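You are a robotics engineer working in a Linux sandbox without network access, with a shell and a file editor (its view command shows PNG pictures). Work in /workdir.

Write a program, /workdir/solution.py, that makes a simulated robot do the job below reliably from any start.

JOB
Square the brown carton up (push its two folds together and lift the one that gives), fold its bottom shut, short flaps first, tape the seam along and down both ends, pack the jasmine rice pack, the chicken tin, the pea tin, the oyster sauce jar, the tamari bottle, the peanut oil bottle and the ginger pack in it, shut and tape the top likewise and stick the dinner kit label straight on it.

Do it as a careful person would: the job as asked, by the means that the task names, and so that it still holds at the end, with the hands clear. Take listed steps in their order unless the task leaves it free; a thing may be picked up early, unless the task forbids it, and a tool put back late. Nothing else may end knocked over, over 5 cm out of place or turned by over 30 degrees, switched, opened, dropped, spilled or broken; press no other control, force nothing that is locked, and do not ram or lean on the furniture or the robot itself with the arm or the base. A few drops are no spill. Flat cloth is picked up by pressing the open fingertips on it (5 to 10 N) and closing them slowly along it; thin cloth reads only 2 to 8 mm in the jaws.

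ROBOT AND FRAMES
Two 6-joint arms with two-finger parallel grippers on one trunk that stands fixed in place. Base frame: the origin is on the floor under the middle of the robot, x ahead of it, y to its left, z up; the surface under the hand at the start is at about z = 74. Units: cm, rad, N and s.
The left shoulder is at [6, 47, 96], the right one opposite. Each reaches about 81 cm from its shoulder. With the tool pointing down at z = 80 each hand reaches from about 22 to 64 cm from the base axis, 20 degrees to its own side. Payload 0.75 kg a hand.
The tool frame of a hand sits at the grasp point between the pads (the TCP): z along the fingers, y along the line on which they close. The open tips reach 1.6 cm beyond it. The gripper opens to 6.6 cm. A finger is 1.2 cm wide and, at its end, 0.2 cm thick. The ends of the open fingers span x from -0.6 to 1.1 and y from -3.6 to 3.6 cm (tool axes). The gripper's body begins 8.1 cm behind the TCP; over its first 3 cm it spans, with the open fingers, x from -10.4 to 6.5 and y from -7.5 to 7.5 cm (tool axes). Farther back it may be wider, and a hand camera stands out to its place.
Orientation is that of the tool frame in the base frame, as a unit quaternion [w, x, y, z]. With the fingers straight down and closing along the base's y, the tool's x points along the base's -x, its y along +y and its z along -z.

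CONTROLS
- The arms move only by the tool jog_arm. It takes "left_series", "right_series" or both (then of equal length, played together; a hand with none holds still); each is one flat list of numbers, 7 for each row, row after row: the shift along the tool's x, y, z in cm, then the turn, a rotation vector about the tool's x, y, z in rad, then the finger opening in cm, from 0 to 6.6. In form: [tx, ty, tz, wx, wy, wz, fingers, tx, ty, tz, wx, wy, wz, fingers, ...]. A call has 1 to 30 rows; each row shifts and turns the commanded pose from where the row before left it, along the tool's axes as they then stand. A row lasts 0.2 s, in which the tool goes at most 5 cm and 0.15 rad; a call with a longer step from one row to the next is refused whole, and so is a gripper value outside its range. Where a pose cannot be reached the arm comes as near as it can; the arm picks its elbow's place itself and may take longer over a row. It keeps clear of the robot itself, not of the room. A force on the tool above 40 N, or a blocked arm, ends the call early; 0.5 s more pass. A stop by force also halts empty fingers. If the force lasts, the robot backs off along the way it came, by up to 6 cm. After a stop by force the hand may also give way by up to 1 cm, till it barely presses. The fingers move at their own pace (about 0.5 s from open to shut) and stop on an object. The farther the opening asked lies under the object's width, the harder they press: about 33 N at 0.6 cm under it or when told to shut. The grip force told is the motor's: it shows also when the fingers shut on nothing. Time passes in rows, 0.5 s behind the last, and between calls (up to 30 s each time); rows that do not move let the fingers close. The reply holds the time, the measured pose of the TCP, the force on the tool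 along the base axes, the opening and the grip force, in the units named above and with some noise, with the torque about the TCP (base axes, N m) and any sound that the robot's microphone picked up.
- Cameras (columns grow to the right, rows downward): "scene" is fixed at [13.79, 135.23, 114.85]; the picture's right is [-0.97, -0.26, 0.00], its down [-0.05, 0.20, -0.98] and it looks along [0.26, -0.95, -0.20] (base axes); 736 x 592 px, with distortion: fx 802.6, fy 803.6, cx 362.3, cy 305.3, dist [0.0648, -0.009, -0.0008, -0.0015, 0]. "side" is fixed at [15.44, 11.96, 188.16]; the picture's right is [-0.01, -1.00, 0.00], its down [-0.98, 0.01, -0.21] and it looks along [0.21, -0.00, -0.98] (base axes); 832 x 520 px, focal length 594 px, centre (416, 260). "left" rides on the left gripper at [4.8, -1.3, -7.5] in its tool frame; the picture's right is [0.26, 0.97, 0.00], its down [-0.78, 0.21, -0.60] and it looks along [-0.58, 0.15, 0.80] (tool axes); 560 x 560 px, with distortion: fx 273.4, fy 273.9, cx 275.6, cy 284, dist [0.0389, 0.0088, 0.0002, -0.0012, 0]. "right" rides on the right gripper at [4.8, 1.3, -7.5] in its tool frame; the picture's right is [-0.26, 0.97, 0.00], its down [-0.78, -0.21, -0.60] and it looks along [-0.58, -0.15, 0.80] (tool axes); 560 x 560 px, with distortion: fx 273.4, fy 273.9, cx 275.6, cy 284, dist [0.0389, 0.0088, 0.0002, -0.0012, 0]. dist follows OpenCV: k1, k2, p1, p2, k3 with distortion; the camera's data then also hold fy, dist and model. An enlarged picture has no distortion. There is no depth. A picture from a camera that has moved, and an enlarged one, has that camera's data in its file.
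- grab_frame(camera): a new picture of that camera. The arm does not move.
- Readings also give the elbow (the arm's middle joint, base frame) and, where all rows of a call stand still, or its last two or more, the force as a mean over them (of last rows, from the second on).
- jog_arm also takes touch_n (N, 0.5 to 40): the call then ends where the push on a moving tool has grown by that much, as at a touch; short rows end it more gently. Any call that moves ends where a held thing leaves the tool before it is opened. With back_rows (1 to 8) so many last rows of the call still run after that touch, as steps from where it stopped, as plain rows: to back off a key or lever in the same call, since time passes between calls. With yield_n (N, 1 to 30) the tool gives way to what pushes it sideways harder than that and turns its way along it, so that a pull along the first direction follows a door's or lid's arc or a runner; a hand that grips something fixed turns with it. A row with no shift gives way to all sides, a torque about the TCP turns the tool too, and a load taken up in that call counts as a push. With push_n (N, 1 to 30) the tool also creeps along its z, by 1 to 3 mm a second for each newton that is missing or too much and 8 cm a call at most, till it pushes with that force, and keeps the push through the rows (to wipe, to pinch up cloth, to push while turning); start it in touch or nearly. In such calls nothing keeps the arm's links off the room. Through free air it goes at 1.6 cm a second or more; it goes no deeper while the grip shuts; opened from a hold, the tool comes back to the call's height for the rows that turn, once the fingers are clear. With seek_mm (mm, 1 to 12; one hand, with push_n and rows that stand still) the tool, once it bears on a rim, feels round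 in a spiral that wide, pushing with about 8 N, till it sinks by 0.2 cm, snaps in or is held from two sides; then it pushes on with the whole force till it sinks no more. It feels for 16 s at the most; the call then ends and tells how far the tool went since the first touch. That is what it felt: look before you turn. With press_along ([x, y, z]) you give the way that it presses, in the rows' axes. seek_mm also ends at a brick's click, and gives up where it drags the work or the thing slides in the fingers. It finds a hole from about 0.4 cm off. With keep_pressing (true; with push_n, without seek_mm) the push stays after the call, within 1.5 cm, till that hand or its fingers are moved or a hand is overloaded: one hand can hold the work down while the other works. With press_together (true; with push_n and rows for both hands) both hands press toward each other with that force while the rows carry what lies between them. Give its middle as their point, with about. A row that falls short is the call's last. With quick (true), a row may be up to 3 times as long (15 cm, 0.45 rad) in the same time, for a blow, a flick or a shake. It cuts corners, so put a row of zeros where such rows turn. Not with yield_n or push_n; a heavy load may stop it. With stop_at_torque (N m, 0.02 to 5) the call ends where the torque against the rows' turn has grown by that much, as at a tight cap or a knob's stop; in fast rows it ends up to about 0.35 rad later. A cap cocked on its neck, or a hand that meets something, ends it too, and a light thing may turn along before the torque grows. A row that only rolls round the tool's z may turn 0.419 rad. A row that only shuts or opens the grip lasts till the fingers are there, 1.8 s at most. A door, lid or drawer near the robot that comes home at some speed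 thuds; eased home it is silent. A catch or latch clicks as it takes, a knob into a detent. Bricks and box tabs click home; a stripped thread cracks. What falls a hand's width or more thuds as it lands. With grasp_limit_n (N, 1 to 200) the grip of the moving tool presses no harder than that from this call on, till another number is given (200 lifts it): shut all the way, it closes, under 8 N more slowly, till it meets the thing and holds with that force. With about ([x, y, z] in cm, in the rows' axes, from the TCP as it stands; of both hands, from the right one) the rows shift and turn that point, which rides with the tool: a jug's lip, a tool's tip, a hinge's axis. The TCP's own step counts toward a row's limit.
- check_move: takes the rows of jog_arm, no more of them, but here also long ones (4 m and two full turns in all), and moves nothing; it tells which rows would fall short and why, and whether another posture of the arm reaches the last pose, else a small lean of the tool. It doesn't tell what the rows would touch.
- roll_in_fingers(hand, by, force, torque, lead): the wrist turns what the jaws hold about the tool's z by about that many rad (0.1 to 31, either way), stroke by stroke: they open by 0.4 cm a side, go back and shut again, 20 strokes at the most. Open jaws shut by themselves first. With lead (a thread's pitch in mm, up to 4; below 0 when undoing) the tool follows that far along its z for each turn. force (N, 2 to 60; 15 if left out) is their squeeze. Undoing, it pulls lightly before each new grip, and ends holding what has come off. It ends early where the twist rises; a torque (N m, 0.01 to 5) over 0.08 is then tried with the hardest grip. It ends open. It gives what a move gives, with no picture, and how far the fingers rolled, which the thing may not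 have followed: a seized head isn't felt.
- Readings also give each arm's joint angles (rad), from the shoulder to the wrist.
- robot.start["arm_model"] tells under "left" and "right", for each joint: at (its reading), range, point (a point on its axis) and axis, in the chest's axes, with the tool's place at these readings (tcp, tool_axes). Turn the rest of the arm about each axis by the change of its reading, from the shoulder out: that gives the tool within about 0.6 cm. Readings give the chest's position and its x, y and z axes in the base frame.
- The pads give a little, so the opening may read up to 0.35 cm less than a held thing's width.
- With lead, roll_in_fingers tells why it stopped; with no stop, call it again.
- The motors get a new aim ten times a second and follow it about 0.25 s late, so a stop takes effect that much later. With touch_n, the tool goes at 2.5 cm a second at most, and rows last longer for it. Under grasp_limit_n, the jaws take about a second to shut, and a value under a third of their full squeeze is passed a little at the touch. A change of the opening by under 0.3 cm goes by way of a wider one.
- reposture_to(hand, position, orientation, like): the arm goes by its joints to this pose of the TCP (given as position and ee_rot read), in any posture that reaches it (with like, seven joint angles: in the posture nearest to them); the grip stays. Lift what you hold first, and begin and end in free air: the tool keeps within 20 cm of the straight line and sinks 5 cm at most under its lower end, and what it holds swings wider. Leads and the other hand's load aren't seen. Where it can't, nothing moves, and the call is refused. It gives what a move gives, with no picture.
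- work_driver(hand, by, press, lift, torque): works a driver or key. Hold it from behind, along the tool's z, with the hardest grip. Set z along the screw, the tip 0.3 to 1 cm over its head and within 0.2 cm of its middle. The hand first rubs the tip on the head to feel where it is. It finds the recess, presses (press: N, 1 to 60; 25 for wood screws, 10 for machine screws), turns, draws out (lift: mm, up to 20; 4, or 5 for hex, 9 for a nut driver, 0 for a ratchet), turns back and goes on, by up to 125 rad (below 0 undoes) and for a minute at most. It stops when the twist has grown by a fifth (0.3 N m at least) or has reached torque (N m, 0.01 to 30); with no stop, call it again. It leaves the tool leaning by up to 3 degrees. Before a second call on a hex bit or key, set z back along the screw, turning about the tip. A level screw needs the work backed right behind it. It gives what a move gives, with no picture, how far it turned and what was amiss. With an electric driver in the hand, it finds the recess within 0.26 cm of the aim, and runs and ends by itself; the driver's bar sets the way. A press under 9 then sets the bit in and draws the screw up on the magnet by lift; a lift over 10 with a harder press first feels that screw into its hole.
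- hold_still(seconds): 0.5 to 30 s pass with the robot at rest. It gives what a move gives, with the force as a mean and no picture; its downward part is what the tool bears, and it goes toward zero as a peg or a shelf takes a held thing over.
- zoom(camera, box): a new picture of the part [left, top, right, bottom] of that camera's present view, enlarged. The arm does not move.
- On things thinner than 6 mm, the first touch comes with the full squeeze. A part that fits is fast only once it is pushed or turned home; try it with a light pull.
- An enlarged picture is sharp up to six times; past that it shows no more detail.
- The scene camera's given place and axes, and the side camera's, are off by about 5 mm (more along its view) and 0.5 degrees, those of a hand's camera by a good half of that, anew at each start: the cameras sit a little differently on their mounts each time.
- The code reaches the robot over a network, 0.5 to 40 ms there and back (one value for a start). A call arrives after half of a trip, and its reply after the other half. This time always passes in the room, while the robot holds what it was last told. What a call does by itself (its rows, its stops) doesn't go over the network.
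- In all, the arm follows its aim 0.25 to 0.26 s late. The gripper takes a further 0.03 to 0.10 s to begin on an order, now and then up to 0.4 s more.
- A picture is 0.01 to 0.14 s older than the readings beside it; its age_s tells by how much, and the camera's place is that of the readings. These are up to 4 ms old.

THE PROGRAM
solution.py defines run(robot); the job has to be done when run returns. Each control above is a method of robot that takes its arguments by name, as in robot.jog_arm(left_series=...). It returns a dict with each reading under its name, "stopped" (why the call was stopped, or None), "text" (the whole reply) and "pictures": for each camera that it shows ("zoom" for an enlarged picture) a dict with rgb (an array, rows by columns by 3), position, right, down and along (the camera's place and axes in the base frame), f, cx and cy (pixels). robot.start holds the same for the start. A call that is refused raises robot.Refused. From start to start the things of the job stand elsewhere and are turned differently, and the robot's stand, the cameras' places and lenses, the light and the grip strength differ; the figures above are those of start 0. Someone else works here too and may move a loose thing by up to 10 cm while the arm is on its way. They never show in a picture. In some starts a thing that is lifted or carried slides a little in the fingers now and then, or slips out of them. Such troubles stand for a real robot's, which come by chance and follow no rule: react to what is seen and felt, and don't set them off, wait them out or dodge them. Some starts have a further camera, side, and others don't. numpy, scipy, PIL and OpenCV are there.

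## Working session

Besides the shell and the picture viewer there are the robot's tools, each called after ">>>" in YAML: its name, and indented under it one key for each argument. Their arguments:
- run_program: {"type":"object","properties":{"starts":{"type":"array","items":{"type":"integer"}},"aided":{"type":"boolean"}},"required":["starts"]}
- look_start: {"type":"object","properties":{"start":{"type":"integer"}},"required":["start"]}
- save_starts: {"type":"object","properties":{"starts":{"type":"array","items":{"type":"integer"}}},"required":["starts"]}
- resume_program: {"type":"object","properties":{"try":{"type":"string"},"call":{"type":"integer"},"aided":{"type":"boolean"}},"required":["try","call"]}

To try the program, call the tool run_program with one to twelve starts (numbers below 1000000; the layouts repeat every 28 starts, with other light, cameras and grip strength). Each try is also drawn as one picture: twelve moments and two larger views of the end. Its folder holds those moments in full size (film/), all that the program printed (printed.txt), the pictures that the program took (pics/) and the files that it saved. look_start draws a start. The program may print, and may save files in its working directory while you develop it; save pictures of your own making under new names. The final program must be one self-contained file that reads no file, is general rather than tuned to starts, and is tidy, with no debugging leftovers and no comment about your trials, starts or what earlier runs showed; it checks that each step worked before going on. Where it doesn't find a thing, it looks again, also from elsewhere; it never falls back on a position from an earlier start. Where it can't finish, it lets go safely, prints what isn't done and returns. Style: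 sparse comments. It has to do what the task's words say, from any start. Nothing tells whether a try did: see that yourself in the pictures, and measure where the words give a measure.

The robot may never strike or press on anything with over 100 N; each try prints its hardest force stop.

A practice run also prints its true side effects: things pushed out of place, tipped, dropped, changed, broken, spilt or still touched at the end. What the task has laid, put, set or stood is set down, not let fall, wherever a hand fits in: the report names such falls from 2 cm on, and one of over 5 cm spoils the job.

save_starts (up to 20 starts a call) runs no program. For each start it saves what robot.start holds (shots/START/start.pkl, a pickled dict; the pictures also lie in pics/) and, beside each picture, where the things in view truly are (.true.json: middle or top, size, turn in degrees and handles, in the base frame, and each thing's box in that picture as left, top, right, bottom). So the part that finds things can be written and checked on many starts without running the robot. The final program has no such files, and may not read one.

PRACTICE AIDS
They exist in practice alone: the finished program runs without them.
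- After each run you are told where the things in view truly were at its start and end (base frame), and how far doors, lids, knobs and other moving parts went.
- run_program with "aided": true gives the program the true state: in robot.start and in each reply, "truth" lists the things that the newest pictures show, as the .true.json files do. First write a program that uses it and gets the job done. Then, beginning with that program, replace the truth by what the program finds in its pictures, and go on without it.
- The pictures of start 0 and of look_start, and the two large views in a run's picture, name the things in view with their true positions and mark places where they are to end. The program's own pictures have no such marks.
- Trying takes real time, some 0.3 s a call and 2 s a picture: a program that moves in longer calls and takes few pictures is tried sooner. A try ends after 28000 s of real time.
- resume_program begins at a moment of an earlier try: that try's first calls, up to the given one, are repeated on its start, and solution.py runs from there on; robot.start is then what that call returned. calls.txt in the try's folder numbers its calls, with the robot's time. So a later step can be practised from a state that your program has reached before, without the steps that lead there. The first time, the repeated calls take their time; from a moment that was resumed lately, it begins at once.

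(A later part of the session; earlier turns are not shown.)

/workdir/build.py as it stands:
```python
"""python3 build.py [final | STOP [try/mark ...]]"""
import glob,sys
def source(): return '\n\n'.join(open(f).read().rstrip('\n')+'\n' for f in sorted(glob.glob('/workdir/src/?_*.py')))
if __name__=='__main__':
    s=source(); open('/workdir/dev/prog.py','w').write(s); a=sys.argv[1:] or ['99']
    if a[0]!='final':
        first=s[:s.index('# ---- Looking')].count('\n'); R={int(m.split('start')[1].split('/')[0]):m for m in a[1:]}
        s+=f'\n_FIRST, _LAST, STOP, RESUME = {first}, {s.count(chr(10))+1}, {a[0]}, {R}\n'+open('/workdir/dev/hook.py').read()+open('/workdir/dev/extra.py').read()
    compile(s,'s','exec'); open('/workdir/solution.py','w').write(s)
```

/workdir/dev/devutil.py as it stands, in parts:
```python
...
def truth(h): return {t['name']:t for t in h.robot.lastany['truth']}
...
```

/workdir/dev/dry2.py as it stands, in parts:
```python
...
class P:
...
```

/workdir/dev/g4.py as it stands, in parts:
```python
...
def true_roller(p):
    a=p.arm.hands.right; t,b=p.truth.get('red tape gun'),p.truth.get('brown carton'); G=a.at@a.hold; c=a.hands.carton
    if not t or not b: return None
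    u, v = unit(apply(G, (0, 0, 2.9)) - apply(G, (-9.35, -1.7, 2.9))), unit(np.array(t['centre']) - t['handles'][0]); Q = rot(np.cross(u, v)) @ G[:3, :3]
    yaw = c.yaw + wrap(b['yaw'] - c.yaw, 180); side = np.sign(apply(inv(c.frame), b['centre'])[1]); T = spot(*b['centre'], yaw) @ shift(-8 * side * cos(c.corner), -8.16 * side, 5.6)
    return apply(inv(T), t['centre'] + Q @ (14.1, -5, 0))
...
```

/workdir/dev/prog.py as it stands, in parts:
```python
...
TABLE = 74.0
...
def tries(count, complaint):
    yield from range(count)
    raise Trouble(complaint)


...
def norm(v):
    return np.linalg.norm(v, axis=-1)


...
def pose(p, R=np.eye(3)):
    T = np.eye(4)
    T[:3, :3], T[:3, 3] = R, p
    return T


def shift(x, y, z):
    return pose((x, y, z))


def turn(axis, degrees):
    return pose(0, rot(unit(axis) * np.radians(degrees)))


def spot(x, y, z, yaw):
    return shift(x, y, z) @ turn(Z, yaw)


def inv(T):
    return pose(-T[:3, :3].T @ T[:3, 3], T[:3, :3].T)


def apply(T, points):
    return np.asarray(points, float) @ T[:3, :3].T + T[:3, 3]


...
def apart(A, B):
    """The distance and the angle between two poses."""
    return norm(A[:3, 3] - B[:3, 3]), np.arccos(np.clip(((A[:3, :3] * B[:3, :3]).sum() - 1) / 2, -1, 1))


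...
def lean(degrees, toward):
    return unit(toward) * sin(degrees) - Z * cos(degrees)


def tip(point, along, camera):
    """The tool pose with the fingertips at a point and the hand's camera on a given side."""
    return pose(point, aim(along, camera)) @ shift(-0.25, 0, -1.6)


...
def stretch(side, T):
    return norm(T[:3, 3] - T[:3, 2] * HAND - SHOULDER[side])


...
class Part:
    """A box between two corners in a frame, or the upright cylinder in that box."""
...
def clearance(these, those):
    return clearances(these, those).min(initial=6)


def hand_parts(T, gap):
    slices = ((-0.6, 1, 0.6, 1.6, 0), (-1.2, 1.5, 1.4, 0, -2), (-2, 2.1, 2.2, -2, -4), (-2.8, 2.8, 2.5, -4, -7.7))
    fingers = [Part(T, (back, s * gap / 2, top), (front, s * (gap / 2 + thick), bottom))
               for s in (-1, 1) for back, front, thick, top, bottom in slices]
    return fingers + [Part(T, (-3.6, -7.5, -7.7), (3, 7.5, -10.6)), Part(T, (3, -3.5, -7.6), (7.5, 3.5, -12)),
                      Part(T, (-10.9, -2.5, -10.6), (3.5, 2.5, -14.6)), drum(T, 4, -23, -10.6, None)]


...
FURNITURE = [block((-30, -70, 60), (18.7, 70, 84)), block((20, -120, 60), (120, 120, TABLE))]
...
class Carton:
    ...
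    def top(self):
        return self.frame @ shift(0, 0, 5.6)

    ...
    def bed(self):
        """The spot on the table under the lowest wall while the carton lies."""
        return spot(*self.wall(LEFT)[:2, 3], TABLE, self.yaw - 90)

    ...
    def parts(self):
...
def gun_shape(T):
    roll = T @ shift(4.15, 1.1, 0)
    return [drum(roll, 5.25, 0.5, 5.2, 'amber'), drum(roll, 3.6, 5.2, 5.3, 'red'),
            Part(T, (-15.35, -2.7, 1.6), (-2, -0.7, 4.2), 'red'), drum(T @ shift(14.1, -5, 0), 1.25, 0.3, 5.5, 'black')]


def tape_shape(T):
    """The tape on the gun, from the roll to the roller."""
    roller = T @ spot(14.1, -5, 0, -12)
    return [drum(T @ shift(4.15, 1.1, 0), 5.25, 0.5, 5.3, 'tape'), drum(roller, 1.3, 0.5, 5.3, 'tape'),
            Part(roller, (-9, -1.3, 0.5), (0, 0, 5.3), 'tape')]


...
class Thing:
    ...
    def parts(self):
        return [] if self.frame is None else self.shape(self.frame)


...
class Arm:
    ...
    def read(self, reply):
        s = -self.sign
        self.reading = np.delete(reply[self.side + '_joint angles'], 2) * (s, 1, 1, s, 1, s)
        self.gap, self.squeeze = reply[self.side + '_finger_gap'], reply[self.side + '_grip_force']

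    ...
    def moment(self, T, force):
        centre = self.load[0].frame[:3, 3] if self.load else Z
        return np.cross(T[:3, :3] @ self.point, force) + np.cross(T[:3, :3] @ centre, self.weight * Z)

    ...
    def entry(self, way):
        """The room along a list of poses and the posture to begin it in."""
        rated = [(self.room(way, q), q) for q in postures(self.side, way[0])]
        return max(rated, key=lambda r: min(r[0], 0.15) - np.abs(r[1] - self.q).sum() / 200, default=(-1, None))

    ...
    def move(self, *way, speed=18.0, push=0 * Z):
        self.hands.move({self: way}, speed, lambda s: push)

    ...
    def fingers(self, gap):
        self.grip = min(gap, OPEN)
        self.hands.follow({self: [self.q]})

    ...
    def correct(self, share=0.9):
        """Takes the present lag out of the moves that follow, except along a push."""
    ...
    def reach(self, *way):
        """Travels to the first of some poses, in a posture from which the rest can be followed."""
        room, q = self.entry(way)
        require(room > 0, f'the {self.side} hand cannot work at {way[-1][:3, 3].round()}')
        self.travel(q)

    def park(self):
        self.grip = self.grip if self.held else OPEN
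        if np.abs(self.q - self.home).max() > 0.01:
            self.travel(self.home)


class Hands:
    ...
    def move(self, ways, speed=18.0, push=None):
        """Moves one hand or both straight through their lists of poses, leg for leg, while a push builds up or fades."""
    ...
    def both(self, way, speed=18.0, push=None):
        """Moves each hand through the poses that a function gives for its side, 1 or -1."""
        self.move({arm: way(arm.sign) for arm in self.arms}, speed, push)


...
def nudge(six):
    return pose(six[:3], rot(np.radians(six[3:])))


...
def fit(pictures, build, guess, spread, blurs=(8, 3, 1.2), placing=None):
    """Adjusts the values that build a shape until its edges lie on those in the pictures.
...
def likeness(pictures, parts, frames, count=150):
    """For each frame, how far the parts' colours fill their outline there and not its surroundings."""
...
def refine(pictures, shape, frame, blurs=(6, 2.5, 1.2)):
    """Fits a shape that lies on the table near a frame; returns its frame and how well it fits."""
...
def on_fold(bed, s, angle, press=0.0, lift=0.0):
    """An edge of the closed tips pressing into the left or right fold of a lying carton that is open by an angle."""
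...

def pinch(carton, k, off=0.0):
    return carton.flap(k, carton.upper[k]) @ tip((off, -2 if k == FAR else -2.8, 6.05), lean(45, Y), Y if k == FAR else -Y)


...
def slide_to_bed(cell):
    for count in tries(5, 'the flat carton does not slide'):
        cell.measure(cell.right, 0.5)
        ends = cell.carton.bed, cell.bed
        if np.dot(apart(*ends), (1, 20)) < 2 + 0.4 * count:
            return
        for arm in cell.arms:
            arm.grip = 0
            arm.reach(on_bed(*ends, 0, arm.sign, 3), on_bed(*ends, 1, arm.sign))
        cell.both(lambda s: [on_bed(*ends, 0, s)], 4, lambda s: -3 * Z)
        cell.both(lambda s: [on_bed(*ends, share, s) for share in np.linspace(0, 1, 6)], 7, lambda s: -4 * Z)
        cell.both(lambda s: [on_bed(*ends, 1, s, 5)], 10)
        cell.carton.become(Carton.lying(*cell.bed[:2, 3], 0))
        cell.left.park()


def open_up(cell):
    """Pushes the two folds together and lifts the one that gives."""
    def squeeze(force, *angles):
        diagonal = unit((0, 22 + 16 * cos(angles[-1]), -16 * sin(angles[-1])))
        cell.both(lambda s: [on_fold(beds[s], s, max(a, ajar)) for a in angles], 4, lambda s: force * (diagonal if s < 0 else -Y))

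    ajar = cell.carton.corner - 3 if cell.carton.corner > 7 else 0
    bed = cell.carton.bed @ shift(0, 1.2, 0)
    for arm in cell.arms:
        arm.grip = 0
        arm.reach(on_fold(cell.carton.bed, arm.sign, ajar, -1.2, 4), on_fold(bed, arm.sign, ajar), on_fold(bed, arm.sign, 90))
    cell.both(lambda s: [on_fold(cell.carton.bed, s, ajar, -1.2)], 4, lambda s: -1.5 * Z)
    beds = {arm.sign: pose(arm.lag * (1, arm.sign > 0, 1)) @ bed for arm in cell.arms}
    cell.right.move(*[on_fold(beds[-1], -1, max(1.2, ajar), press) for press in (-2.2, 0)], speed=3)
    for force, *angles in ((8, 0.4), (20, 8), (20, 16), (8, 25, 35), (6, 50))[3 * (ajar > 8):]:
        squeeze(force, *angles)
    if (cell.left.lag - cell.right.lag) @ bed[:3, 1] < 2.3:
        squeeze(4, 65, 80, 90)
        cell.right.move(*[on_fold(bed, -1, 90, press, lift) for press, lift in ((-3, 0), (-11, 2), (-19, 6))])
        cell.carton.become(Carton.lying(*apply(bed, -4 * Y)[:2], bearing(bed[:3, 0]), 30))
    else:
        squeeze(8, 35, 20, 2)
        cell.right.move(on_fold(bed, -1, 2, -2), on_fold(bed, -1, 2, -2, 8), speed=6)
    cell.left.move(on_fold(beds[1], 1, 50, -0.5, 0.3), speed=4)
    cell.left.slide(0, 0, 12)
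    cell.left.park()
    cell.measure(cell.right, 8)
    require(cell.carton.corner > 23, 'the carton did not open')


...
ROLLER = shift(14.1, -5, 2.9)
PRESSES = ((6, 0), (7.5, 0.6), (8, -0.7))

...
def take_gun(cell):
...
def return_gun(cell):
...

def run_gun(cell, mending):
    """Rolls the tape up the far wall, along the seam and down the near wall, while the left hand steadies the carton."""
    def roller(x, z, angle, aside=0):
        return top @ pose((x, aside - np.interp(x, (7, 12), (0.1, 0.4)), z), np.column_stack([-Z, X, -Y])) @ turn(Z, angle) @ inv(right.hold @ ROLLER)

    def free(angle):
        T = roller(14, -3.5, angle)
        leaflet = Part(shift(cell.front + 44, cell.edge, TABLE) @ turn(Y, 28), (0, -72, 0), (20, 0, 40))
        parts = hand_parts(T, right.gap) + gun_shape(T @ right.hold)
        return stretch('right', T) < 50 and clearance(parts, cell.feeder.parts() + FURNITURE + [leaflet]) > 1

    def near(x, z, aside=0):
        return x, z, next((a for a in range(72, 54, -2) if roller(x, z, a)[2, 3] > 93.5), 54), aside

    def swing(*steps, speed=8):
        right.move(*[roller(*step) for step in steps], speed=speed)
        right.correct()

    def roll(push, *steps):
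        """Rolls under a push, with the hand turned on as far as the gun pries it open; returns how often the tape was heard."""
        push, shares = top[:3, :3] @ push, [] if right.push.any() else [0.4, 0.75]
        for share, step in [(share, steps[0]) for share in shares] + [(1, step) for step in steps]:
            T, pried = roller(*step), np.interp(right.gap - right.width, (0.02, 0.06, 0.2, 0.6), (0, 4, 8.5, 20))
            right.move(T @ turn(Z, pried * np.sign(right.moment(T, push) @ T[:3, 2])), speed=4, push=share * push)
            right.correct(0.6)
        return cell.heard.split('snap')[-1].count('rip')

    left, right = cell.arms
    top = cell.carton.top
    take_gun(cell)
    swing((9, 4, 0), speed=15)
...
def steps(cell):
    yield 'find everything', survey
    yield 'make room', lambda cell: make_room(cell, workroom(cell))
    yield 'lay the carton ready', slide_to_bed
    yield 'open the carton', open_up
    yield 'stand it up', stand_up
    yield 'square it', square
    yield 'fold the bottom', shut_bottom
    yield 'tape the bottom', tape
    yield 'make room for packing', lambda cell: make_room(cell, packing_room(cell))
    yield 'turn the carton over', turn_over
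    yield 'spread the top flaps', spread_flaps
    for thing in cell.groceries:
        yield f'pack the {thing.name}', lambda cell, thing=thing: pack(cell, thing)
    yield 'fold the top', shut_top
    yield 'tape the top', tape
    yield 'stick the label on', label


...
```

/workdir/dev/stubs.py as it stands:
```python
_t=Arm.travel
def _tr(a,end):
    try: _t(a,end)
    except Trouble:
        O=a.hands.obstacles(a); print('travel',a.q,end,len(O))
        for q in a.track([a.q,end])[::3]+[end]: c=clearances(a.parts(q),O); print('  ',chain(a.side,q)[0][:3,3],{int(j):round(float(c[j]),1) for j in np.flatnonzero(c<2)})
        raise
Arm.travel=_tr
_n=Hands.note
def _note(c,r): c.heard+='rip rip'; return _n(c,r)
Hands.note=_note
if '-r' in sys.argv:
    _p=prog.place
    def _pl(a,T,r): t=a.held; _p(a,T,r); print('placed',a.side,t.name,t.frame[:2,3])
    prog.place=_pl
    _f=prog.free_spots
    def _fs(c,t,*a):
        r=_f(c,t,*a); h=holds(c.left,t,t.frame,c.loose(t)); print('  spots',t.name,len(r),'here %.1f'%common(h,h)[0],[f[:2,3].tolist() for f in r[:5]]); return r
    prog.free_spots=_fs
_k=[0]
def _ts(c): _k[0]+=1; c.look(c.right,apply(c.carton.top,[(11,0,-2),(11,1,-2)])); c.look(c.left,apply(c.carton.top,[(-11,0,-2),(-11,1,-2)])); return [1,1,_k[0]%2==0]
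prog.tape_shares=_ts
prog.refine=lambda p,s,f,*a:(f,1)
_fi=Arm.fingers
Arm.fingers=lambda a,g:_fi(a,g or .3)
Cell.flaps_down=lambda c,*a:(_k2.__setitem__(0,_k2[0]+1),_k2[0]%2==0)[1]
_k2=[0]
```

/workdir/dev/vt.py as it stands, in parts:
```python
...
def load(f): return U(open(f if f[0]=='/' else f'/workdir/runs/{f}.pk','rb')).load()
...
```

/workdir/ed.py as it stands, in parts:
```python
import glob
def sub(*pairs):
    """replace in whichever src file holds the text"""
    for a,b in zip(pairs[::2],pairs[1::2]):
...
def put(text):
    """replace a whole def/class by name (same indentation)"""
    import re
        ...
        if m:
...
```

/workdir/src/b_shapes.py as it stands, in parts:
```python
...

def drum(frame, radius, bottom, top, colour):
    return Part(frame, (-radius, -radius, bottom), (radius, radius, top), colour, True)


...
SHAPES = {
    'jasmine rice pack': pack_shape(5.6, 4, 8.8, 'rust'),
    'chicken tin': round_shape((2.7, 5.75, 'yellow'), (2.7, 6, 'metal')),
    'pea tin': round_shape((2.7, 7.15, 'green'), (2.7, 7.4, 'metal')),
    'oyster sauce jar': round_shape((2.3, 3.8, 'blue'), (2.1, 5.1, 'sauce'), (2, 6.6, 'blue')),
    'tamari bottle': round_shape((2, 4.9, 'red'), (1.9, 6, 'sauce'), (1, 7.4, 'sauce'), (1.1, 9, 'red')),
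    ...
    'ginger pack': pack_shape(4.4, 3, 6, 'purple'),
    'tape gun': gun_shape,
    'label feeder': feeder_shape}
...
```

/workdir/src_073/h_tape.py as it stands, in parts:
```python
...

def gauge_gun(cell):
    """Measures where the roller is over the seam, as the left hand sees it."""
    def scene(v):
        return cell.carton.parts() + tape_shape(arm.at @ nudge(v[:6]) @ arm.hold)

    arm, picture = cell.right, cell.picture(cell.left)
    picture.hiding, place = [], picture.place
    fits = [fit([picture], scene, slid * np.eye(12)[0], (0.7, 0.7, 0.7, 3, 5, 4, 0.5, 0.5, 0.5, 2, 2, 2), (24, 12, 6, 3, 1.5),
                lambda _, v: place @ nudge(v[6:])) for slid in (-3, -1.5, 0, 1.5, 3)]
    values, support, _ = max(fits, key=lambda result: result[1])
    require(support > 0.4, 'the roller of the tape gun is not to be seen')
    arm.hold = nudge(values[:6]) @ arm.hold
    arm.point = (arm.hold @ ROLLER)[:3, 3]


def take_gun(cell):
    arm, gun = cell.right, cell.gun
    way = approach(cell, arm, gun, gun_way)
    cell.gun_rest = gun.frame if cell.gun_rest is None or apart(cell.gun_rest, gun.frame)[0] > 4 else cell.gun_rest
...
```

```bash
cd /workdir/dev && cat > t1.py <<'E'
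from vt import *
for run in ('078_start41','078_start54'):
    cell=load(run+'/m3')[-1]; arm=cell.right; print(cell.bed[:2,3])
    for x in (44,46,48):
      for yaw in (-5,0,5):
        o=[]
        for y in np.arange(17,23):
            b=spot(x,y,TABLE,yaw); bed=b@shift(0,1.2,0)
            o.append(min(a.entry([on_fold(b,a.sign,0,-1.2,4),on_fold(bed,a.sign,0),on_fold(bed,a.sign,50),on_fold(bed,a.sign,90)])[0] for a in cell.arms))
        print(x,yaw,np.array(o))
E
python3 t1.py; cat ../src/f_groceries.py
```

```text
[46. 18.]
44 -5 [0.49 0.48 0.47 0.45 0.41 0.34]
44 0 [0.42 0.4  0.38 0.35 0.27 0.16]
44 5 [ 0.25  0.23  0.2   0.15  0.01 -1.  ]
46 -5 [0.41 0.4  0.39 0.36 0.28 0.17]
46 0 [ 0.26  0.24  0.22  0.18  0.05 -1.  ]
46 5 [ 0.01 -0.04 -1.   -1.   -1.   -1.  ]
48 -5 [ 0.26  0.25  0.23  0.19  0.07 -1.  ]
48 0 [ 0.03 -0.   -1.   -1.   -1.   -1.  ]
48 5 [-1 -1 -1 -1 -1 -1]
[46. 18.]
44 -5 [0.49 0.48 0.46 0.44 0.41 0.33]
44 0 [0.41 0.4  0.38 0.35 0.26 0.16]
44 5 [ 0.25  0.22  0.19  0.15  0.   -1.  ]
46 -5 [0.41 0.4  0.39 0.36 0.27 0.17]
46 0 [ 0.26  0.24  0.22  0.18  0.05 -1.  ]
46 5 [ 0.01 -0.05 -1.   -1.   -1.   -1.  ]
48 -5 [ 0.26  0.24  0.23  0.19  0.06 -1.  ]
48 0 [ 0.03 -0.01 -1.   -1.   -1.   -1.  ]
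48 5 [-1 -1 -1 -1 -1 -1]
# ---- Groceries ----

SLOTS = ((-7, -2.1, 0), (6.3, 3.1, 0), (7, -3.4, 0), (1.6, -0.6, 0), (-7.3, 3.8, 0), (-0.9, -5, 0), (-1.3, 4.6, 90))


def slot(cell, thing, carton):
    x, y, yaw = SLOTS[cell.groceries.index(thing)]
    return carton.frame @ spot(x, y, -5.1, yaw)


def holds(arm, thing, frame, obstacles, slack=2, rise=5):
    """For each tilt and width of grip, the room that it leaves round a thing and the best tool pose."""
    best = {}
    for tilt, azimuth in itertools.product(range(0, 90 if thing.fallen else 41, 8), range(0, 360, 10 if thing.round else 90)):
        T = frame @ turn(Z, azimuth) @ tip((0.8 * sin(tilt), 0, thing.height - thing.bite), lean(tilt, X), -X)
        width = thing.head[1 - azimuth // 90 % 2]
        spare = 59.7 - max(stretch(arm.side, shift(0, 0, z) @ T) for z in (0, rise))
        for q in postures(arm.side, T)[:1] if spare > 0 else []:
            gap = clearance(hand_parts(T, min(OPEN, width + slack)), obstacles + FURNITURE) + 0.5
            room = min(2, spare, gap, 10 * ease(q), 10 * q[4] - 2, 1.5 * (OPEN - width)) - tilt / 200 - abs(q[5]) / 20
            if room > best.get((tilt, width), [-1])[0]:
                best[tilt, width] = room, T
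    return best


def common(here, there):
    """The room, the width and the two tool poses of the best grip that suits two places."""
    options = [(min(here[key][0], there[key][0]), key[1], here[key][1], there[key][1]) for key in here if key in there]
    return max(options, key=lambda option: option[0], default=(-1, None, None, None))


def straddle(arm, thing, grasp):
    """Lowers the open fingers round a grocery, a little to one side if a finger comes down on it."""
    for aside in (0, 0.5, -1):
        thing.frame = pose(aside * arm.goal[:3, 1]) @ thing.frame
        arm.move(shift(0, 0, 2.4) @ thing.frame @ grasp, thing.frame @ grasp, speed=5)
        if arm.lag[2] < 0.7:
            return


def pick(cell, arm, thing, there):
    """Takes a grocery up in a grip that suits its destination; returns the tool pose for that."""
    for _ in tries(5, f'the {thing.name} does not stay in its place'):
        room, width, T, end = common(holds(arm, thing, thing.frame, cell.loose(thing)), there)
        require(room > -0.3, f'the {thing.name} cannot be grasped')
        grasp, hover = inv(thing.frame) @ T, shift(0, 0, 2) @ T @ shift(0, 0, -7)
        arm.grip = OPEN
        arm.reach(arm.within_reach(hover), shift(0, 0, 3) @ T, T)
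        if cell.sight(thing, arm) < 1.5:
            arm.move(shift(0, 0, 5) @ thing.frame @ grasp, shift(0, 0, 3) @ thing.frame @ grasp, speed=12)
            if cell.sight(thing, arm) < 1:
                arm.grip = min(OPEN, width + 2)
                arm.correct()
                straddle(arm, thing, grasp)
                require(arm.clasp(width), f'the fingers missed the {thing.name}')
                arm.carry(thing, 1.2)
                end = end @ pose(arm.lag @ arm.goal[:3, :3] * (1, 0, 1))
                arm.slide(0, 0, 5, speed=10)
                return end


def place(arm, T, rise):
    """Sets a grocery down, a little to one side if it meets something on the way."""
    def lower(T):
        arm.move(shift(0, 0, rise - 2) @ T, speed=8)
        arm.correct()
        for z in np.linspace(rise - 2, 0.15, rise // 2)[1:]:
            arm.move(shift(0, 0, z) @ T, speed=7)
            if arm.lag[2] > 1.1:
                break
        return z + arm.lag[2] < 1.8

    arm.reach(shift(0, 0, rise) @ T, T)
    for count in tries(5, f'the {arm.held.name} cannot be set down'):
        aside = bool(count) * heading(bearing(T[:3, 0]) + (0, 0, 180, 90, 270)[count])
        if lower(pose(aside) @ T):
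            break
        arm.move(shift(0, 0, rise) @ T, speed=10)
    arm.carry()
    arm.fingers(arm.gap + 0.9)
    arm.slide(0, 0, rise, speed=10)


def slot_holds(cell, thing, carton):
    earlier = cell.groceries[:cell.groceries.index(thing)]
    inside = [part for other in earlier for part in other.shape(slot(cell, other, carton))]
    options = holds(cell.left, thing, slot(cell, thing, carton), carton.parts() + inside, 0.7, 13)
    most = common(options, options)[0]
    return {key: (room + max(0, 1.1 - most), T) for key, (room, T) in options.items() if room > min(0.5, most - 0.35)}


def free_spots(cell, thing, avoid, rest):
    """Places on the table for a grocery, from the left edge inward."""
    others, rated, foot = cell.loose(thing, cell.carton), [], thing.parts()[0]
    radius = thing.height / 2 if rest[2, 2] < 0.5 else foot.half[0] if foot.curved else 0.9 * norm(foot.half[:2])
    for x, y in itertools.product(np.arange(cell.front + 4.5, 62, 1.5), np.arange(min(cell.edge - 4, 54), -15, -1.5)):
        body = [drum(shift(x, y, TABLE), radius, 0, thing.height, None)]
        gap = clearance(body, others)
        if gap > 1.3 and clearance(body, avoid) > 0:
            rated.append((2 * min(gap, 2.5) + y / 3 - x / 12, x, y))
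    return [shift(x, y, TABLE) for _, x, y in sorted(rated, reverse=True)]


def set_aside(cell, arm, thing, avoid, onward=None, rest=np.eye(4)):
    """Puts a grocery on a free spot from which the left hand can take it on; False if there is none."""
    obstacles = cell.loose(thing)
    here = holds(arm, thing, thing.frame, obstacles)
    spots = free_spots(cell, thing, avoid, rest)
    for need in (0.8, 0):
        for ground in spots if common(here, here)[0] > need else []:
            outward = bearing(ground[:3, 3] - SHOULDER['left'])
            for frame in [ground @ turn(Z, outward + yaw) @ rest for yaw in ((0,) if thing.round else (0, 45, 90, -45))]:
                there = holds(arm, thing, frame, obstacles)
                later = there if arm is cell.left else holds(cell.left, thing, frame, obstacles)
                if min(common(here, there)[0], common(later, onward or later)[0]) > need:
                    cell.other(arm).park()
                    place(arm, pick(cell, arm, thing, there), 5)
                    return True
    return False


def make_handy(cell, thing, carton, avoid):
    """Moves a grocery that is in the way or cannot be packed from where it stands; False while that is still so."""
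    onward = slot_holds(cell, thing, carton)
    if clearance(thing.parts(), avoid) > 0 and common(holds(cell.left, thing, thing.frame, cell.loose(thing)), onward)[0] > 0.45:
        return True
    return set_aside(cell, cell.left, thing, avoid, onward)


def hand_over(cell, thing):
    here = holds(cell.left, thing, thing.frame, [])
    return common(here, here)[0] <= 0 and set_aside(cell, cell.right, thing, cell.carton.parts())


def stand_again(cell, thing):
    """Stands a fallen grocery up, if need be after laying it where that can be done."""
    for _ in range(3):
        if thing.fallen:
            moves = itertools.product((np.eye(4), *thing.sides), cell.arms)
            require(any(set_aside(cell, arm, thing, cell.carton.parts(), None, rest) for rest, arm in moves), f'the {thing.name} lies out of reach')


def pack(cell, thing):
    cell.right.park()
    cell.measure(cell.left, 1, 8)
    if not make_handy(cell, thing, cell.carton, cell.carton.parts()):
        hand_over(cell, thing)
        raise Trouble(f'the {thing.name} stands out of reach')
    place(cell.left, pick(cell, cell.left, thing, slot_holds(cell, thing, cell.carton)), 13)
```

```bash
cd /workdir && grep -n "steps(" dev/*.py | head; PYTHONPATH=. python3 - <<'E'
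from ed import *
sub("""def pinch(carton, k, off=0.0):""", """def opening_way(bed, s, ajar=0):
    return [on_fold(bed, s, ajar, -1.2, 4)] + [on_fold(bed @ shift(0, 1.2, 0), s, angle) for angle in (ajar, 90)]


def pinch(carton, k, off=0.0):""",
"""        if np.dot(apart(*ends), (1, 20)) < 2 + 0.4 * count:
""", """        if np.dot(apart(*ends), (1, 20)) < 2 + 0.4 * count and cell.right.entry(opening_way(ends[0], -1))[0] > 0.05:
""",
"""    bed = cell.carton.bed @ shift(0, 1.2, 0)
    for arm in cell.arms:
        arm.grip = 0
        arm.reach(on_fold(cell.carton.bed, arm.sign, ajar, -1.2, 4), on_fold(bed, arm.sign, ajar), on_fold(bed, arm.sign, 90))
    cell.both(lambda s: [on_fold(cell.carton.bed, s, ajar, -1.2)], 4, lambda s: -1.5 * Z)
""", """    if not ajar:
        slide_to_bed(cell)
    bed = cell.carton.bed @ shift(0, 1.2, 0)
    for arm in cell.arms:
        arm.grip = 0
        arm.reach(*opening_way(cell.carton.bed, arm.sign, ajar))
    cell.both(lambda s: [on_fold(cell.carton.bed, s, ajar, -1.2)], 4, lambda s: (-1.5 if s > 0 or ajar else -3.5) * Z)
""",
"""    yield 'lay the carton ready', slide_to_bed
""", "")
put('''
def gauge_gun(cell):
    """Measures where the roller is over the seam as the left hand sees it, even if the gun has slid in the fingers."""
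    def gun(values):
        return arm.at @ nudge(values[:6]) @ arm.hold

    def rated(slid):
        values, support, _ = fit([picture], lambda v: cell.carton.parts() + tape_shape(gun(v)), slid * np.eye(12)[0],
                                 GAUGE_SPREAD, (24, 12, 6, 3, 1.5), lambda _, v: place @ nudge(v[6:]))
        return support + likeness([picture], tape_shape(np.eye(4)), [gun(values)], 1500)[0] - abs(slid) / 40, values

    arm, picture = cell.right, cell.picture(cell.left)
    picture.hiding, place = [], picture.place
    rating, values = max(map(rated, (-3, -1.5, 0, 1.5, 3)), key=lambda result: result[0])
    if rating > 0.8:
        arm.hold = nudge(values[:6]) @ arm.hold
    arm.point, arm.width = (arm.hold @ ROLLER)[:3, 3], arm.gap
''')
sub("PRESSES = (", "GAUGE_SPREAD = (0.7, 0.7, 0.7, 3, 5, 4, 0.5, 0.5, 0.5, 2, 2, 2)\nPRESSES = (")
E
cd dev; python3 g4.py
```

```text
dev/dry2.py:61:    for n,f in list(steps(c))[:N]:
dev/hook.py:127:    for k, (name, step) in list(enumerate(steps(cell)))[first:STOP]:
dev/prog.py:1906:def steps(cell):
dev/prog.py:1966:    pending = list(steps(cell))
224 [ 0.02 -0.18  0.07] [0.52 0.18 0.4 ] >1: 14 >1.5: 7 sup [0.55 0.64 0.8  0.94]
074_start11/p0216 False [-3.72 -1.9   5.24] [-3.63 -1.5   4.27] [0.51 0.52 0.55 0.58 0.6 ]
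074_start13/p0284 True [ 2.1  -2.44  0.01] [ 2.41 -0.19 -0.25] [0.8  0.79 0.87 0.75 0.72]
074_start13/p0287 False [ 1.9  -0.18 -0.1 ] [ 2.24 -0.03 -0.2 ] [0.65 0.7  0.68 0.67 0.56]
074_start13/p0298 False [ 1.76  0.13 -0.06] [2.09 0.13 0.31] [0.65 0.66 0.64 0.58 0.58]
078_start49/p0255 False [-0.9  -0.12  0.49] [ 0.94 -0.16  2.08] [0.59 0.56 0.54 0.55 0.54]
074_start19/p0540 False [-0.83 -0.49  0.21] [-1.94 -0.27  0.26] [0.67 0.75 0.73 0.72 0.72]
078_start33/p0577 False [ 0.59 -0.25  0.39] [ 1.63 -0.3   1.42] [0.47 0.61 0.59 0.58 0.51]
078_start54/p0255 False [ 0.31 -2.09  2.36] [-0.12 -0.49  1.46] [0.66 0.62 0.77 0.74 0.72]
078_start28/p0268 False [-2.31 -1.4   2.47] [-1.43 -0.16 -0.46] [0.5  0.42 0.48 0.55 0.65]
078_start39/p0522 False [ 1.27 -0.56  2.47] [ 0.32 -0.24  1.4 ] [0.62 0.53 0.66 0.66 0.75]
078_start54/p0244 False [ 0.19 -0.6   2.18] [-0.19 -0.09  1.23] [0.64 0.6  0.73 0.72 0.72]
078_start33/p0566 False [ 0.65 -0.28  0.17] [ 1.14 -0.07  0.54] [0.46 0.61 0.62 0.57 0.54]
074_start24/p0518 False [-0.37 -0.38  0.26] [-1.06 -0.19 -0.05] [0.64 0.71 0.73 0.72 0.73]
076_start32/p0537 False [ 0.15 -0.95  0.8 ] [-0.19  0.03 -1.05] [0.48 0.57 0.65 0.7  0.7 ]
078_start28/p0257 False [ 0.62 -0.82  2.37] [ 0.55 -0.27  0.95] [0.54 0.48 0.6  0.63 0.66]
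078_start39/p0503 False [ 1.42 -0.04  2.28] [ 0.9  -0.02  0.94] [0.62 0.55 0.69 0.72 0.71]
074_start19/p0697 False [-0.47 -0.08  0.05] [-0.9  -0.3   0.18] [0.57 0.62 0.64 0.59 0.63]
078_start33/p0555 False [ 0.26 -0.09  0.18] [ 0.89 -0.06 -0.01] [0.59 0.58 0.64 0.65 0.51]
074_start11/p0213 True [-1.61 -2.5   1.26] [-0.76 -0.56  0.27] [0.67 0.68 0.73 0.73 0.64]
074_start14/p0257 False [-0.31 -0.53  0.53] [0.18 0.02 0.74] [0.55 0.66 0.64 0.66 0.66]
074_start1/p0303 False [-0.15 -0.16  0.49] [-0.6  -0.29  0.74] [0.67 0.82 0.81 0.74 0.78]
```

```bash
cd /workdir && PYTHONPATH=. python3 - <<'E'
from ed import *
put('''
def gauge_gun(cell, fresh=False):
    """Measures where the roller is over the seam, as the left hand sees it; a gun freshly taken may have slid."""
    def gun(values):
        return arm.at @ nudge(values[:6]) @ arm.hold

    def rated(slid):
        values, support, _ = fit([picture], lambda v: cell.carton.parts() + tape_shape(gun(v)), slid * np.eye(12)[0],
                                 spread + (0.5, 0.5, 0.5, 2, 2, 2), (24, 12, 6, 3, 1.5), lambda _, v: place @ nudge(v[6:]))
        return support + likeness([picture], tape_shape(np.eye(4)), [gun(values)], 1500)[0] - abs(slid) / 40, values

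    arm, picture = cell.right, cell.picture(cell.left)
    picture.hiding, place = [], picture.place
    spread = (0.7, 0.7, 0.7, 3, 5, 4) if fresh else (0.5, 0.3, 0.4, 2, 5, 1.5)
    rating, values = max(map(rated, (-3, -1.5, 0, 1.5, 3) if fresh else [0]), key=lambda result: result[0])
    if rating > 0.8:
        arm.hold = nudge(values[:6]) @ arm.hold
    arm.point, arm.width = (arm.hold @ ROLLER)[:3, 3], arm.gap
''')
sub("GAUGE_SPREAD = (0.7, 0.7, 0.7, 3, 5, 4, 0.5, 0.5, 0.5, 2, 2, 2)\n", "")
E
cd dev; python3 g4.py
```

```text
224 [-0.05 -0.17  0.09] [0.51 0.19 0.43] >1: 11 >1.5: 8 sup [0.45 0.59 0.79 0.94]
074_start11/p0216 False [-3.7  -1.71  5.26] [-3.53 -1.28  4.66] [0.52]
074_start13/p0284 True [ 2.1  -2.44  0.01] [ 2.41 -0.19 -0.25] [0.8  0.79 0.87 0.75 0.72]
078_start28/p0268 False [-2.3  -1.51  2.46] [-2.31 -0.87  2.21] [0.45]
078_start54/p0255 False [ 0.3  -2.03  2.37] [ 0.29 -0.42  2.1 ] [0.66]
074_start13/p0287 False [ 1.9  -0.23 -0.1 ] [ 2.02 -0.09 -0.18] [0.66]
074_start13/p0298 False [ 1.76  0.12 -0.06] [1.9  0.09 0.09] [0.63]
078_start28/p0257 False [ 0.62 -0.81  2.37] [ 0.74 -0.32  1.65] [0.53]
078_start39/p0522 False [ 1.27 -0.48  2.47] [ 0.99 -0.19  1.61] [0.63]
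074_start19/p0540 False [-0.83 -0.41  0.21] [-1.21 -0.19  0.18] [0.76]
078_start54/p0244 False [ 0.19 -0.59  2.18] [ 0.1  -0.12  1.2 ] [0.74]
078_start39/p0503 False [1.42 0.05 2.28] [1.19 0.11 0.99] [0.67]
073_start19/p0551 False [-0.17 -0.17  1.59] [-0.04 -0.65  1.  ] [0.7]
078_start54/p0342 False [-1.01 -0.27  0.32] [-0.9  -0.24  0.44] [0.55]
078_start39/p0229 False [-1.17 -0.45  0.1 ] [-0.87 -0.21  0.27] [0.67]
078_start48/p0253 False [-1.07 -0.6   0.28] [-0.85 -0.21  0.67] [0.66]
078_start49/p0255 False [-0.9  -0.12  0.49] [-0.81 -0.02  0.51] [0.54]
078_start33/p0566 False [ 0.65 -0.25  0.17] [ 0.8  -0.03  0.52] [0.6]
074_start10/p0251 False [-0.98 -0.38  0.16] [-0.79 -0.16  0.15] [0.74]
078_start50/p0280 False [-0.97 -0.31  0.08] [-0.79 -0.17  0.13] [0.79]
074_start11/p0213 True [-1.61 -2.5   1.26] [-0.76 -0.56  0.27] [0.67 0.68 0.73 0.73 0.64]
076_start34/p0253 False [-1.02 -0.65  0.16] [-0.75 -0.23  0.32] [0.75]
```

```bash
cd /workdir && PYTHONPATH=. python3 - <<'E'
from ed import *
put('''
def run_gun(cell, mending):
    """Rolls the tape up the far wall, along the seam and down the near wall, while the left hand steadies the carton."""
    stroke, left = Stroke(cell), cell.left
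    for _ in tries(3, 'the tape does not stick'):
        take_gun(cell)
        stroke.up_far_wall()
        if stroke.onto_top() and (stroke.roll(-7.5 * Z, *[(x, 1.3, 4) for x in (7, 3, -1)]) > 1 or mending):
            break
        stroke.swing((9, 6, 0))
        return_gun(cell)
    left.move(shift(0, 0, 3) @ left.goal, shift(-1, 14, 6) @ left.goal)
    steady = stroke.top @ tip((4, 5.5, 0.4), lean(45, 0.5 * X - Y), Y - 0.5 * X)
    stroke.roll(-7.5 * Z, (-5, 1.3, 6))
    left.reach(shift(2, 5, 3) @ steady, steady)
    left.move(shift(0, 0, 3) @ steady, steady, speed=7)
    left.move(steady, push=-10 * Z)
    stroke.roll(-7.5 * Z, (-8, 1.3, 6), (-10, 1.3, 6))
    stroke.down_near_wall()
    return_gun(cell)
    left.move(shift(0, 0, 3) @ left.goal, shift(0, 10, 6) @ left.goal)
    left.park()
''')
sub("def run_gun(cell, mending):", '''class Stroke:
    """Guides the gun's roller by steps of (x, z, angle, aside) in the frame of the carton's top."""

    def __init__(self, cell):
        self.cell, self.arm, self.top = cell, cell.right, cell.carton.top

    def hand(self, x, z, angle, aside=0):
        roller = pose((x, aside - np.interp(x, (7, 12), (0.1, 0.4)), z), np.column_stack([-Z, X, -Y]))
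        return self.top @ roller @ turn(Z, angle) @ inv(self.arm.hold @ ROLLER)

    def swing(self, *steps, speed=8):
        self.arm.move(*[self.hand(*step) for step in steps], speed=speed)
        self.arm.correct()

    def roll(self, push, *steps):
        """Rolls under a push, with the hand turned on as far as the gun pries it open; returns how often the tape was heard."""
        arm, push = self.arm, self.top[:3, :3] @ push
        if not arm.push.any():
            self.cell.heard = ''
        for share, step in ([] if arm.push.any() else [(0.4, steps[0]), (0.75, steps[0])]) + [(1, step) for step in steps]:
            T, pried = self.hand(*step), np.interp(arm.gap - arm.width, (0.02, 0.06, 0.2, 0.6), (0, 4, 8.5, 20))
            arm.move(T @ turn(Z, pried * np.sign(arm.moment(T, push) @ T[:3, 2])), speed=4, push=share * push)
            arm.correct(0.6)
        return self.cell.heard.split('snap')[-1].count('rip')

    def up_far_wall(self):
        def free(angle):
            T = self.hand(14, -3.5, angle)
            leaflet = Part(shift(cell.front + 44, cell.edge, TABLE) @ turn(Y, 28), (0, -72, 0), (20, 0, 40))
            parts = hand_parts(T, self.arm.gap) + gun_shape(T @ self.arm.hold)
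            return stretch('right', T) < 50 and clearance(parts, cell.feeder.parts() + FURNITURE + [leaflet]) > 1

        cell = self.cell
        self.swing((9, 4, 0), speed=15)
        gauge_gun(cell, fresh=True)
        angle = next(filter(free, range(-62, -32, 3)), -32)
        for force, aside in PRESSES:
            self.swing((9, 4, 0))
            gauge_gun(cell)
            self.swing((14.5, 3.5, angle), (14.5, -2.8, angle, aside))
            stuck = self.roll(-force * X, *[(12.4, z, angle, aside) for z in (-3.2, -2.3, -1.4, -0.4)]) > 1
            self.swing((14.5, 0, angle), (14.5, 3.5, angle), speed=5)
            if stuck:
                return

    def onto_top(self):
        """Sets the roller on the far end of the seam; False if it keeps sliding off the edge."""
        for x in (9.8, 8.5, 7):
            self.swing((9.5, 4, 0))
            gauge_gun(self.cell)
            self.swing((x, 2.4, 4))
            self.roll(-7.5 * Z, (x, 1.3, 4))
            if apply(inv(self.top) @ self.arm.at, self.arm.point)[2] > -0.5:
                return True
            self.swing((13, 3, 0))
        return False

    def down_near_wall(self):
        def step(x, z, aside):
            return x, z, next((a for a in range(72, 54, -2) if self.hand(x, z, a)[2, 3] > 93.5), 54), aside

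        self.swing((-10.5, 3, 6), (-14.5, 2.5, 25), speed=5)
        for force, aside in PRESSES:
            self.swing(step(-14.5, -1.2, aside))
            if self.roll(force * X, *[step(-12.4, z, aside) for z in (-1.2, -2.3, -3.4, -4.5)]):
                break
        self.swing((-14, -4.5, 50), (-16, -4.5, 30), (-17, -4.5, 15), (-18, 5, 15), speed=6)


def run_gun(cell, mending):''')
E
sed -i 's/for k, (name, step) in list(enumerate(steps(cell)))\[first:STOP\]:/_S = list(steps(cell)); _S.insert(2, ("-", lambda c: None))\n    for k, (name, step) in list(enumerate(_S))[first:STOP]:/' dev/hook.py; sed -n 50,75p dev/dry2.py; cat dry.sh; ls dev
```

```text
def row(a,q,rem):
    t=weight_torques(a.side,q)[1]+a.weight*(1.5 if a.weight<1.5 else 1)*(apply(chain(a.side,q)[0],a.load[0].frame[:3,3] if a.load else Z)-SHOULDER[a.side])@heading(np.degrees(q[0]))/100
    if t>TQ[0]: TQ[:]=t,(a.side[0],[x.lineno for x in traceback.extract_stack()[1:4]])
    return _row(a,q,rem)
Arm.row=row
for k in map(int,[a for a in sys.argv[1:] if a[0]!='-']):
    m=Mock(k); m.k=k; c=Cell(m); o=f'{k}:'; t0=time.time(); W={}
    def watch():
        L,R=(arm_parts(s,m.q[s],m.g[s]) for s in SIDES); loose=[p for t in c.things if all(t is not a.held and (t.frame is None or norm(t.frame[:2,3]-m.T[a.side][:2,3])>(5 if t in c.groceries else 12)) for a in c.arms) for p in t.parts()]
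        for n,g in(('hh',clearance(L,R)),('plat',clearance(L+R,FURNITURE[:1])),('thing',clearance(L+R,loose))): W[n]=min(W.get(n,(9,0)),(g,[x.lineno for x in traceback.extract_stack()[1:3]]))
    if V: m.watch=watch
    for n,f in list(steps(c))[:N]:
        t=m.t; W.clear(); TQ[0]=0
        if n=='make room': choose_sites(c); F0=[t.frame for t in c.things],workroom(c),c.carton.parts()
        try: f(c)
        except Trouble as e: o+=f' FAIL {n}: {e} '+str([(x.name,x.lineno) for x in traceback.extract_tb(e.__traceback__)[1:-1]]); break
        o+=f'[{n} tq {TQ[0]:.1f} {TQ[1]}]'*bool(TQ[0]>11.95)+f' {m.t-t:.0f}'+''.join(f'[{n} {a} {b:.1f} {l}]' for a,(b,l) in W.items() if b<(0 if a=='thing' else .7))
    plot(c,k,F0); print(o,f'| {m.t:.0f}s {m.n} calls {m.pics} pics cpu {time.time()-t0:.0f}',flush=True)
#!/bin/bash
# dry.sh starts... : compact dry run on two cores
cd /workdir/dev; python3 -c "import vt"; A=("$@"); n=$((${#A[@]}/2))
python3 dry2.py ${A[@]:0:$n} > /tmp/d0.txt 2>&1 & sleep 2; python3 dry2.py ${A[@]:$n} > /tmp/d1.txt 2>&1; wait
grep -hv "^    " /tmp/d0.txt /tmp/d1.txt | sed -E 's/^([0-9]+):( [0-9]+)+ /\1:/; s/\| [0-9]+s .*/ok/' | cut -c1-200 | tr '\n' ' '
__pycache__
a1.py
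a2.py
a3.py
a4.py
a5.py
a6.py
bot0.py
cal.pkl
calib.pkl
calposes.py
camera.py
devutil.py
dry.py
dry2.py
extra.py
fl.py
fw.py
g1.py
g2.py
g3.py
g4.py
g5.py
g6.py
g7.py
gy.py
hook.py
k1.py
k2.py
k3.py
kin.py
layouts.py
lf.py
mock.py
motion.py
p1.py
p2.py
p3.py
prog.py
r1.py
room.py
smoke.py
stubs.py
t1.py
t10.py
t11.py
t12.py
t13.py
t14.py
t15.py
t16.py
t2.py
t3.py
t4.py
t5.py
t6.py
t7.py
t9.py
tp.py
tq.py
tq2.py
truecam.py
ts.py
vt.py
yw.py
```

```bash
cd /workdir/dev && cat > s1.py <<'E'
from vt import *
from multiprocessing import Pool
new=Part.edges
src=open('/workdir/src_078/b_shapes.py').read(); ns=dict(vars(prog)); exec(src[:src.index('def drum')],ns); old=ns['Part'].edges
def one(f):
    p=load(f)
    if 'sight' not in p.where or 'find' in p.where: return None
    cell=p.arm.hands; tcp=apply(p.arm.goal,6*Z); th=min(cell.things,key=lambda t: norm(t.frame[:2,3]-tcp[:2]))
    t=p.truth.get({'tape gun':'red tape gun'}.get(th.name,th.name))
    if not t or t['tilt']>5 or not (th.round or 'gun' in th.name): return None
    o=[]
    for e in (old,new):
        Part.edges=e; fr,s=refine([p],th.shape,th.frame,(12,5,2)); o+=[norm(fr[:2,3]-t['centre'][:2]),s]
        fr,s=refine([p],th.shape,shift(4,3,0)@th.frame,(12,5,2)); o+=[norm(fr[:2,3]-t['centre'][:2]),s]
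    return th.name,o
F=sorted(glob.glob('/workdir/runs/078_*/p[0-9]*.pk'))
with Pool(2) as P: res=[r for r in P.map(one,F) if r]
for n in SHAPES:
    A=np.array([o for m,o in res if m==n])
    if len(A): print(n[:8],len(A),'err',A[:,[0,4]].mean(0),A[:,[0,4]].max(0),'sup min',A[:,[1,5]].min(0),'false',[((A[:,k]>1.5)&(A[:,k+1]>.27)).sum() for k in(2,6)])
E
time python3 s1.py; cd ..; ./dry.sh 0 13
```

```text
chicken  38 err [0.74 0.76] [9.49 9.51] sup min [0. 0.] false [np.int64(1), np.int64(1)]
pea tin 36 err [0.54 0.52] [1.37 1.36] sup min [0.31 0.44] false [np.int64(7), np.int64(1)]
oyster s 38 err [0.57 0.56] [1.83 1.88] sup min [0.26 0.32] false [np.int64(0), np.int64(0)]
tamari b 32 err [0.53 0.53] [1.42 1.42] sup min [0.67 0.7 ] false [np.int64(1), np.int64(0)]
peanut o 32 err [0.54 0.54] [1.47 1.46] sup min [0.5  0.57] false [np.int64(0), np.int64(0)]
Traceback (most recent call last):   File "/workdir/dev/dry2.py", line 64, in <module>   File "/workdir/dev/prog.py", line 1865, in tape   File "/workdir/dev/prog.py", line 1825, in run_gun   File "/workdir/dev/prog.py", line 1785, in up_far_wall   File "/workdir/dev/prog.py", line 1710, in gauge_gun   File "/workdir/dev/prog.py", line 1705, in rated   File "/workdir/dev/prog.py", line 878, in likeness AttributeError: 'P' object has no attribute 'clear' Traceback (most recent call last):   File "/workdir/dev/dry2.py", line 64, in <module>   File "/workdir/dev/prog.py", line 1865, in tape   File "/workdir/dev/prog.py", line 1825, in run_gun   File "/workdir/dev/prog.py", line 1785, in up_far_wall   File "/workdir/dev/prog.py", line 1710, in gauge_gun   File "/workdir/dev/prog.py", line 1705, in rated   File "/workdir/dev/prog.py", line 878, in likeness AttributeError: 'P' object has no attribute 'clear' 
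real	0m7.956s
user	0m14.455s
sys	0m0.721s
```

```bash
cd /workdir && sed -n 1,49p dev/dry2.py | cut -c1-220
```

```text
"""kinematic dry run of the whole job with perception stubbed: python3 dev/dry2.py [-v] starts"""
from vt import *
import prog,layouts,traceback
from mock import Mock
V='-v' in sys.argv; N=next((int(a[2:]) for a in sys.argv if a[:2]=='-n'),99); tiles=[]

def plot(c,k,F0):
    z=3.4; im=np.full((230,400,3),255,np.uint8); px=lambda p:np.int32(np.stack([210-z*np.array(p)[...,1],230-z*(np.array(p)[...,0]-14)],-1))
    def poly(p): return cv2.convexHull(px(apply(p.frame,p.half*([(cos(a),sin(a),s) for a in range(0,360,30) for s in(-1,1)] if p.curved else list(itertools.product((-1,1),repeat=3))))))
    for p in F0[1]:
        if clearance([p],[block((0,-99,70),(99,99,83))])<0: cv2.fillConvexPoly(im,poly(p),(235,225,210))
    cv2.polylines(im,[px([[c.front,-60],[c.front,c.edge],[90,c.edge]])],False,(0,0,0))
    for p in F0[2]: cv2.polylines(im,[poly(p)],True,(160,90,0))
    for i,(t,F) in enumerate(zip(c.things,F0[0])):
        for p in t.parts(): cv2.polylines(im,[poly(p)],True,(0,130,0))
        cv2.line(im,px(F[:2,3]),px(t.frame[:2,3]),(255,0,0)); cv2.putText(im,str(i),px(F[:2,3])+(-4,4),0,.4,(0,0,255))
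    cv2.putText(im,str(k),(370,20),0,.6,(0,0,0)); im[-1]=im[:,-1]=0; tiles.append(im); sheet(tiles,min(4,len(tiles)))

def fake_survey(c):
    T=layouts.load(c.robot.k); t=T['brown carton']; c.carton=Carton.lying(*t['centre'][:2],t['yaw']+90)
    for a in c.arms: a.park()
    for a in c.arms*('-s' in sys.argv): c.overview(a); c.tour(a,apply(c.carton.bed,(0,-8,0)))
    for th in c.groceries: th.frame=tpose(T,th.name) if th.name in T else spot(60,30,74,0)
    c.feeder.frame=tpose(T,'dinner kit label'); x,y=c.feeder.frame[:2,3]; c.gun.frame=spot(x-22,y-3,74,0); c.unseen=[]
    c.edge=max(y+84,max(th.frame[1,3] for th in c.groceries)+4); c.front=min(31.5,max(21.5,x-43))
    f=f'/workdir/data/lay{c.robot.k}.pkl'
    if os.path.exists(f):
        d=pickle.load(open(f,'rb')); c.edge,c.front=d['edge'],d['front']
        for th in c.things: th.frame=d[th.name]
prog.survey=fake_survey
class P:
    def __init__(s,a): s.place=a.at@MOUNT[a.side]; s.rgb=0; V and 'tape_gaps' in str(traceback.extract_stack()) and print('eye',apply(inv(a.hands.carton.top),s.place[:3,3]))
    hsv=project=lambda s,x:x
    pick=lambda s,i,x:x
def pic(c,a,*k): c.wait(.5); c.robot.pics+=1; return P(a)
Cell.picture=pic
Cell.sight=lambda c,t,a:(pic(c,a),0)[1]
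prog.fit=lambda P,b,g,*a:(vec(*g),len(g)!=4,100)
Arm.clasp=lambda a,w:(a.fingers(w),True)[1]
_r=Arm.reach
def reach(a,*way):
    r=a.entry(way)[0]
    if r<.07:
        print('room %.2f'%r,[x[1:3] for x in traceback.extract_stack()[1:-1]],a.side,np.round(a.entry(way)[1],2).tolist())
        for T in way[::3]*bool(r<=0): print('   %.1f'%stretch(a.side,T),postures(a.side,T)[:1])
    _r(a,*way)
Arm.reach=reach
exec(open('/workdir/dev/stubs.py').read())
_row=Arm.row; TQ=[0,0]
```

```bash
cd /workdir && echo "prog.likeness=lambda *a:[1]" >> dev/stubs.py && ./dry.sh 0 13; echo; grep -l "slipped" runs/0[67]*/log.txt; python3 build.py; python3 -m pyflakes solution.py | head
```

```text
0:FAIL tape the bottom: the tape does not stick [('tape', 1865), ('run_gun', 1823)] ok 13:FAIL tape the bottom: the tape does not stick [('tape', 1865), ('run_gun', 1823)] ok 
runs/064_start0/log.txt
runs/064_start20/log.txt
runs/064_start3/log.txt
runs/064_start5/log.txt
runs/064_start9/log.txt
runs/072_start16/log.txt
runs/072_start3/log.txt
runs/072_start9/log.txt
runs/074_start1/log.txt
runs/074_start19/log.txt
runs/074_start25/log.txt
runs/074_start27/log.txt
runs/078_start41/log.txt
python3.13: No module named pyflakes
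```

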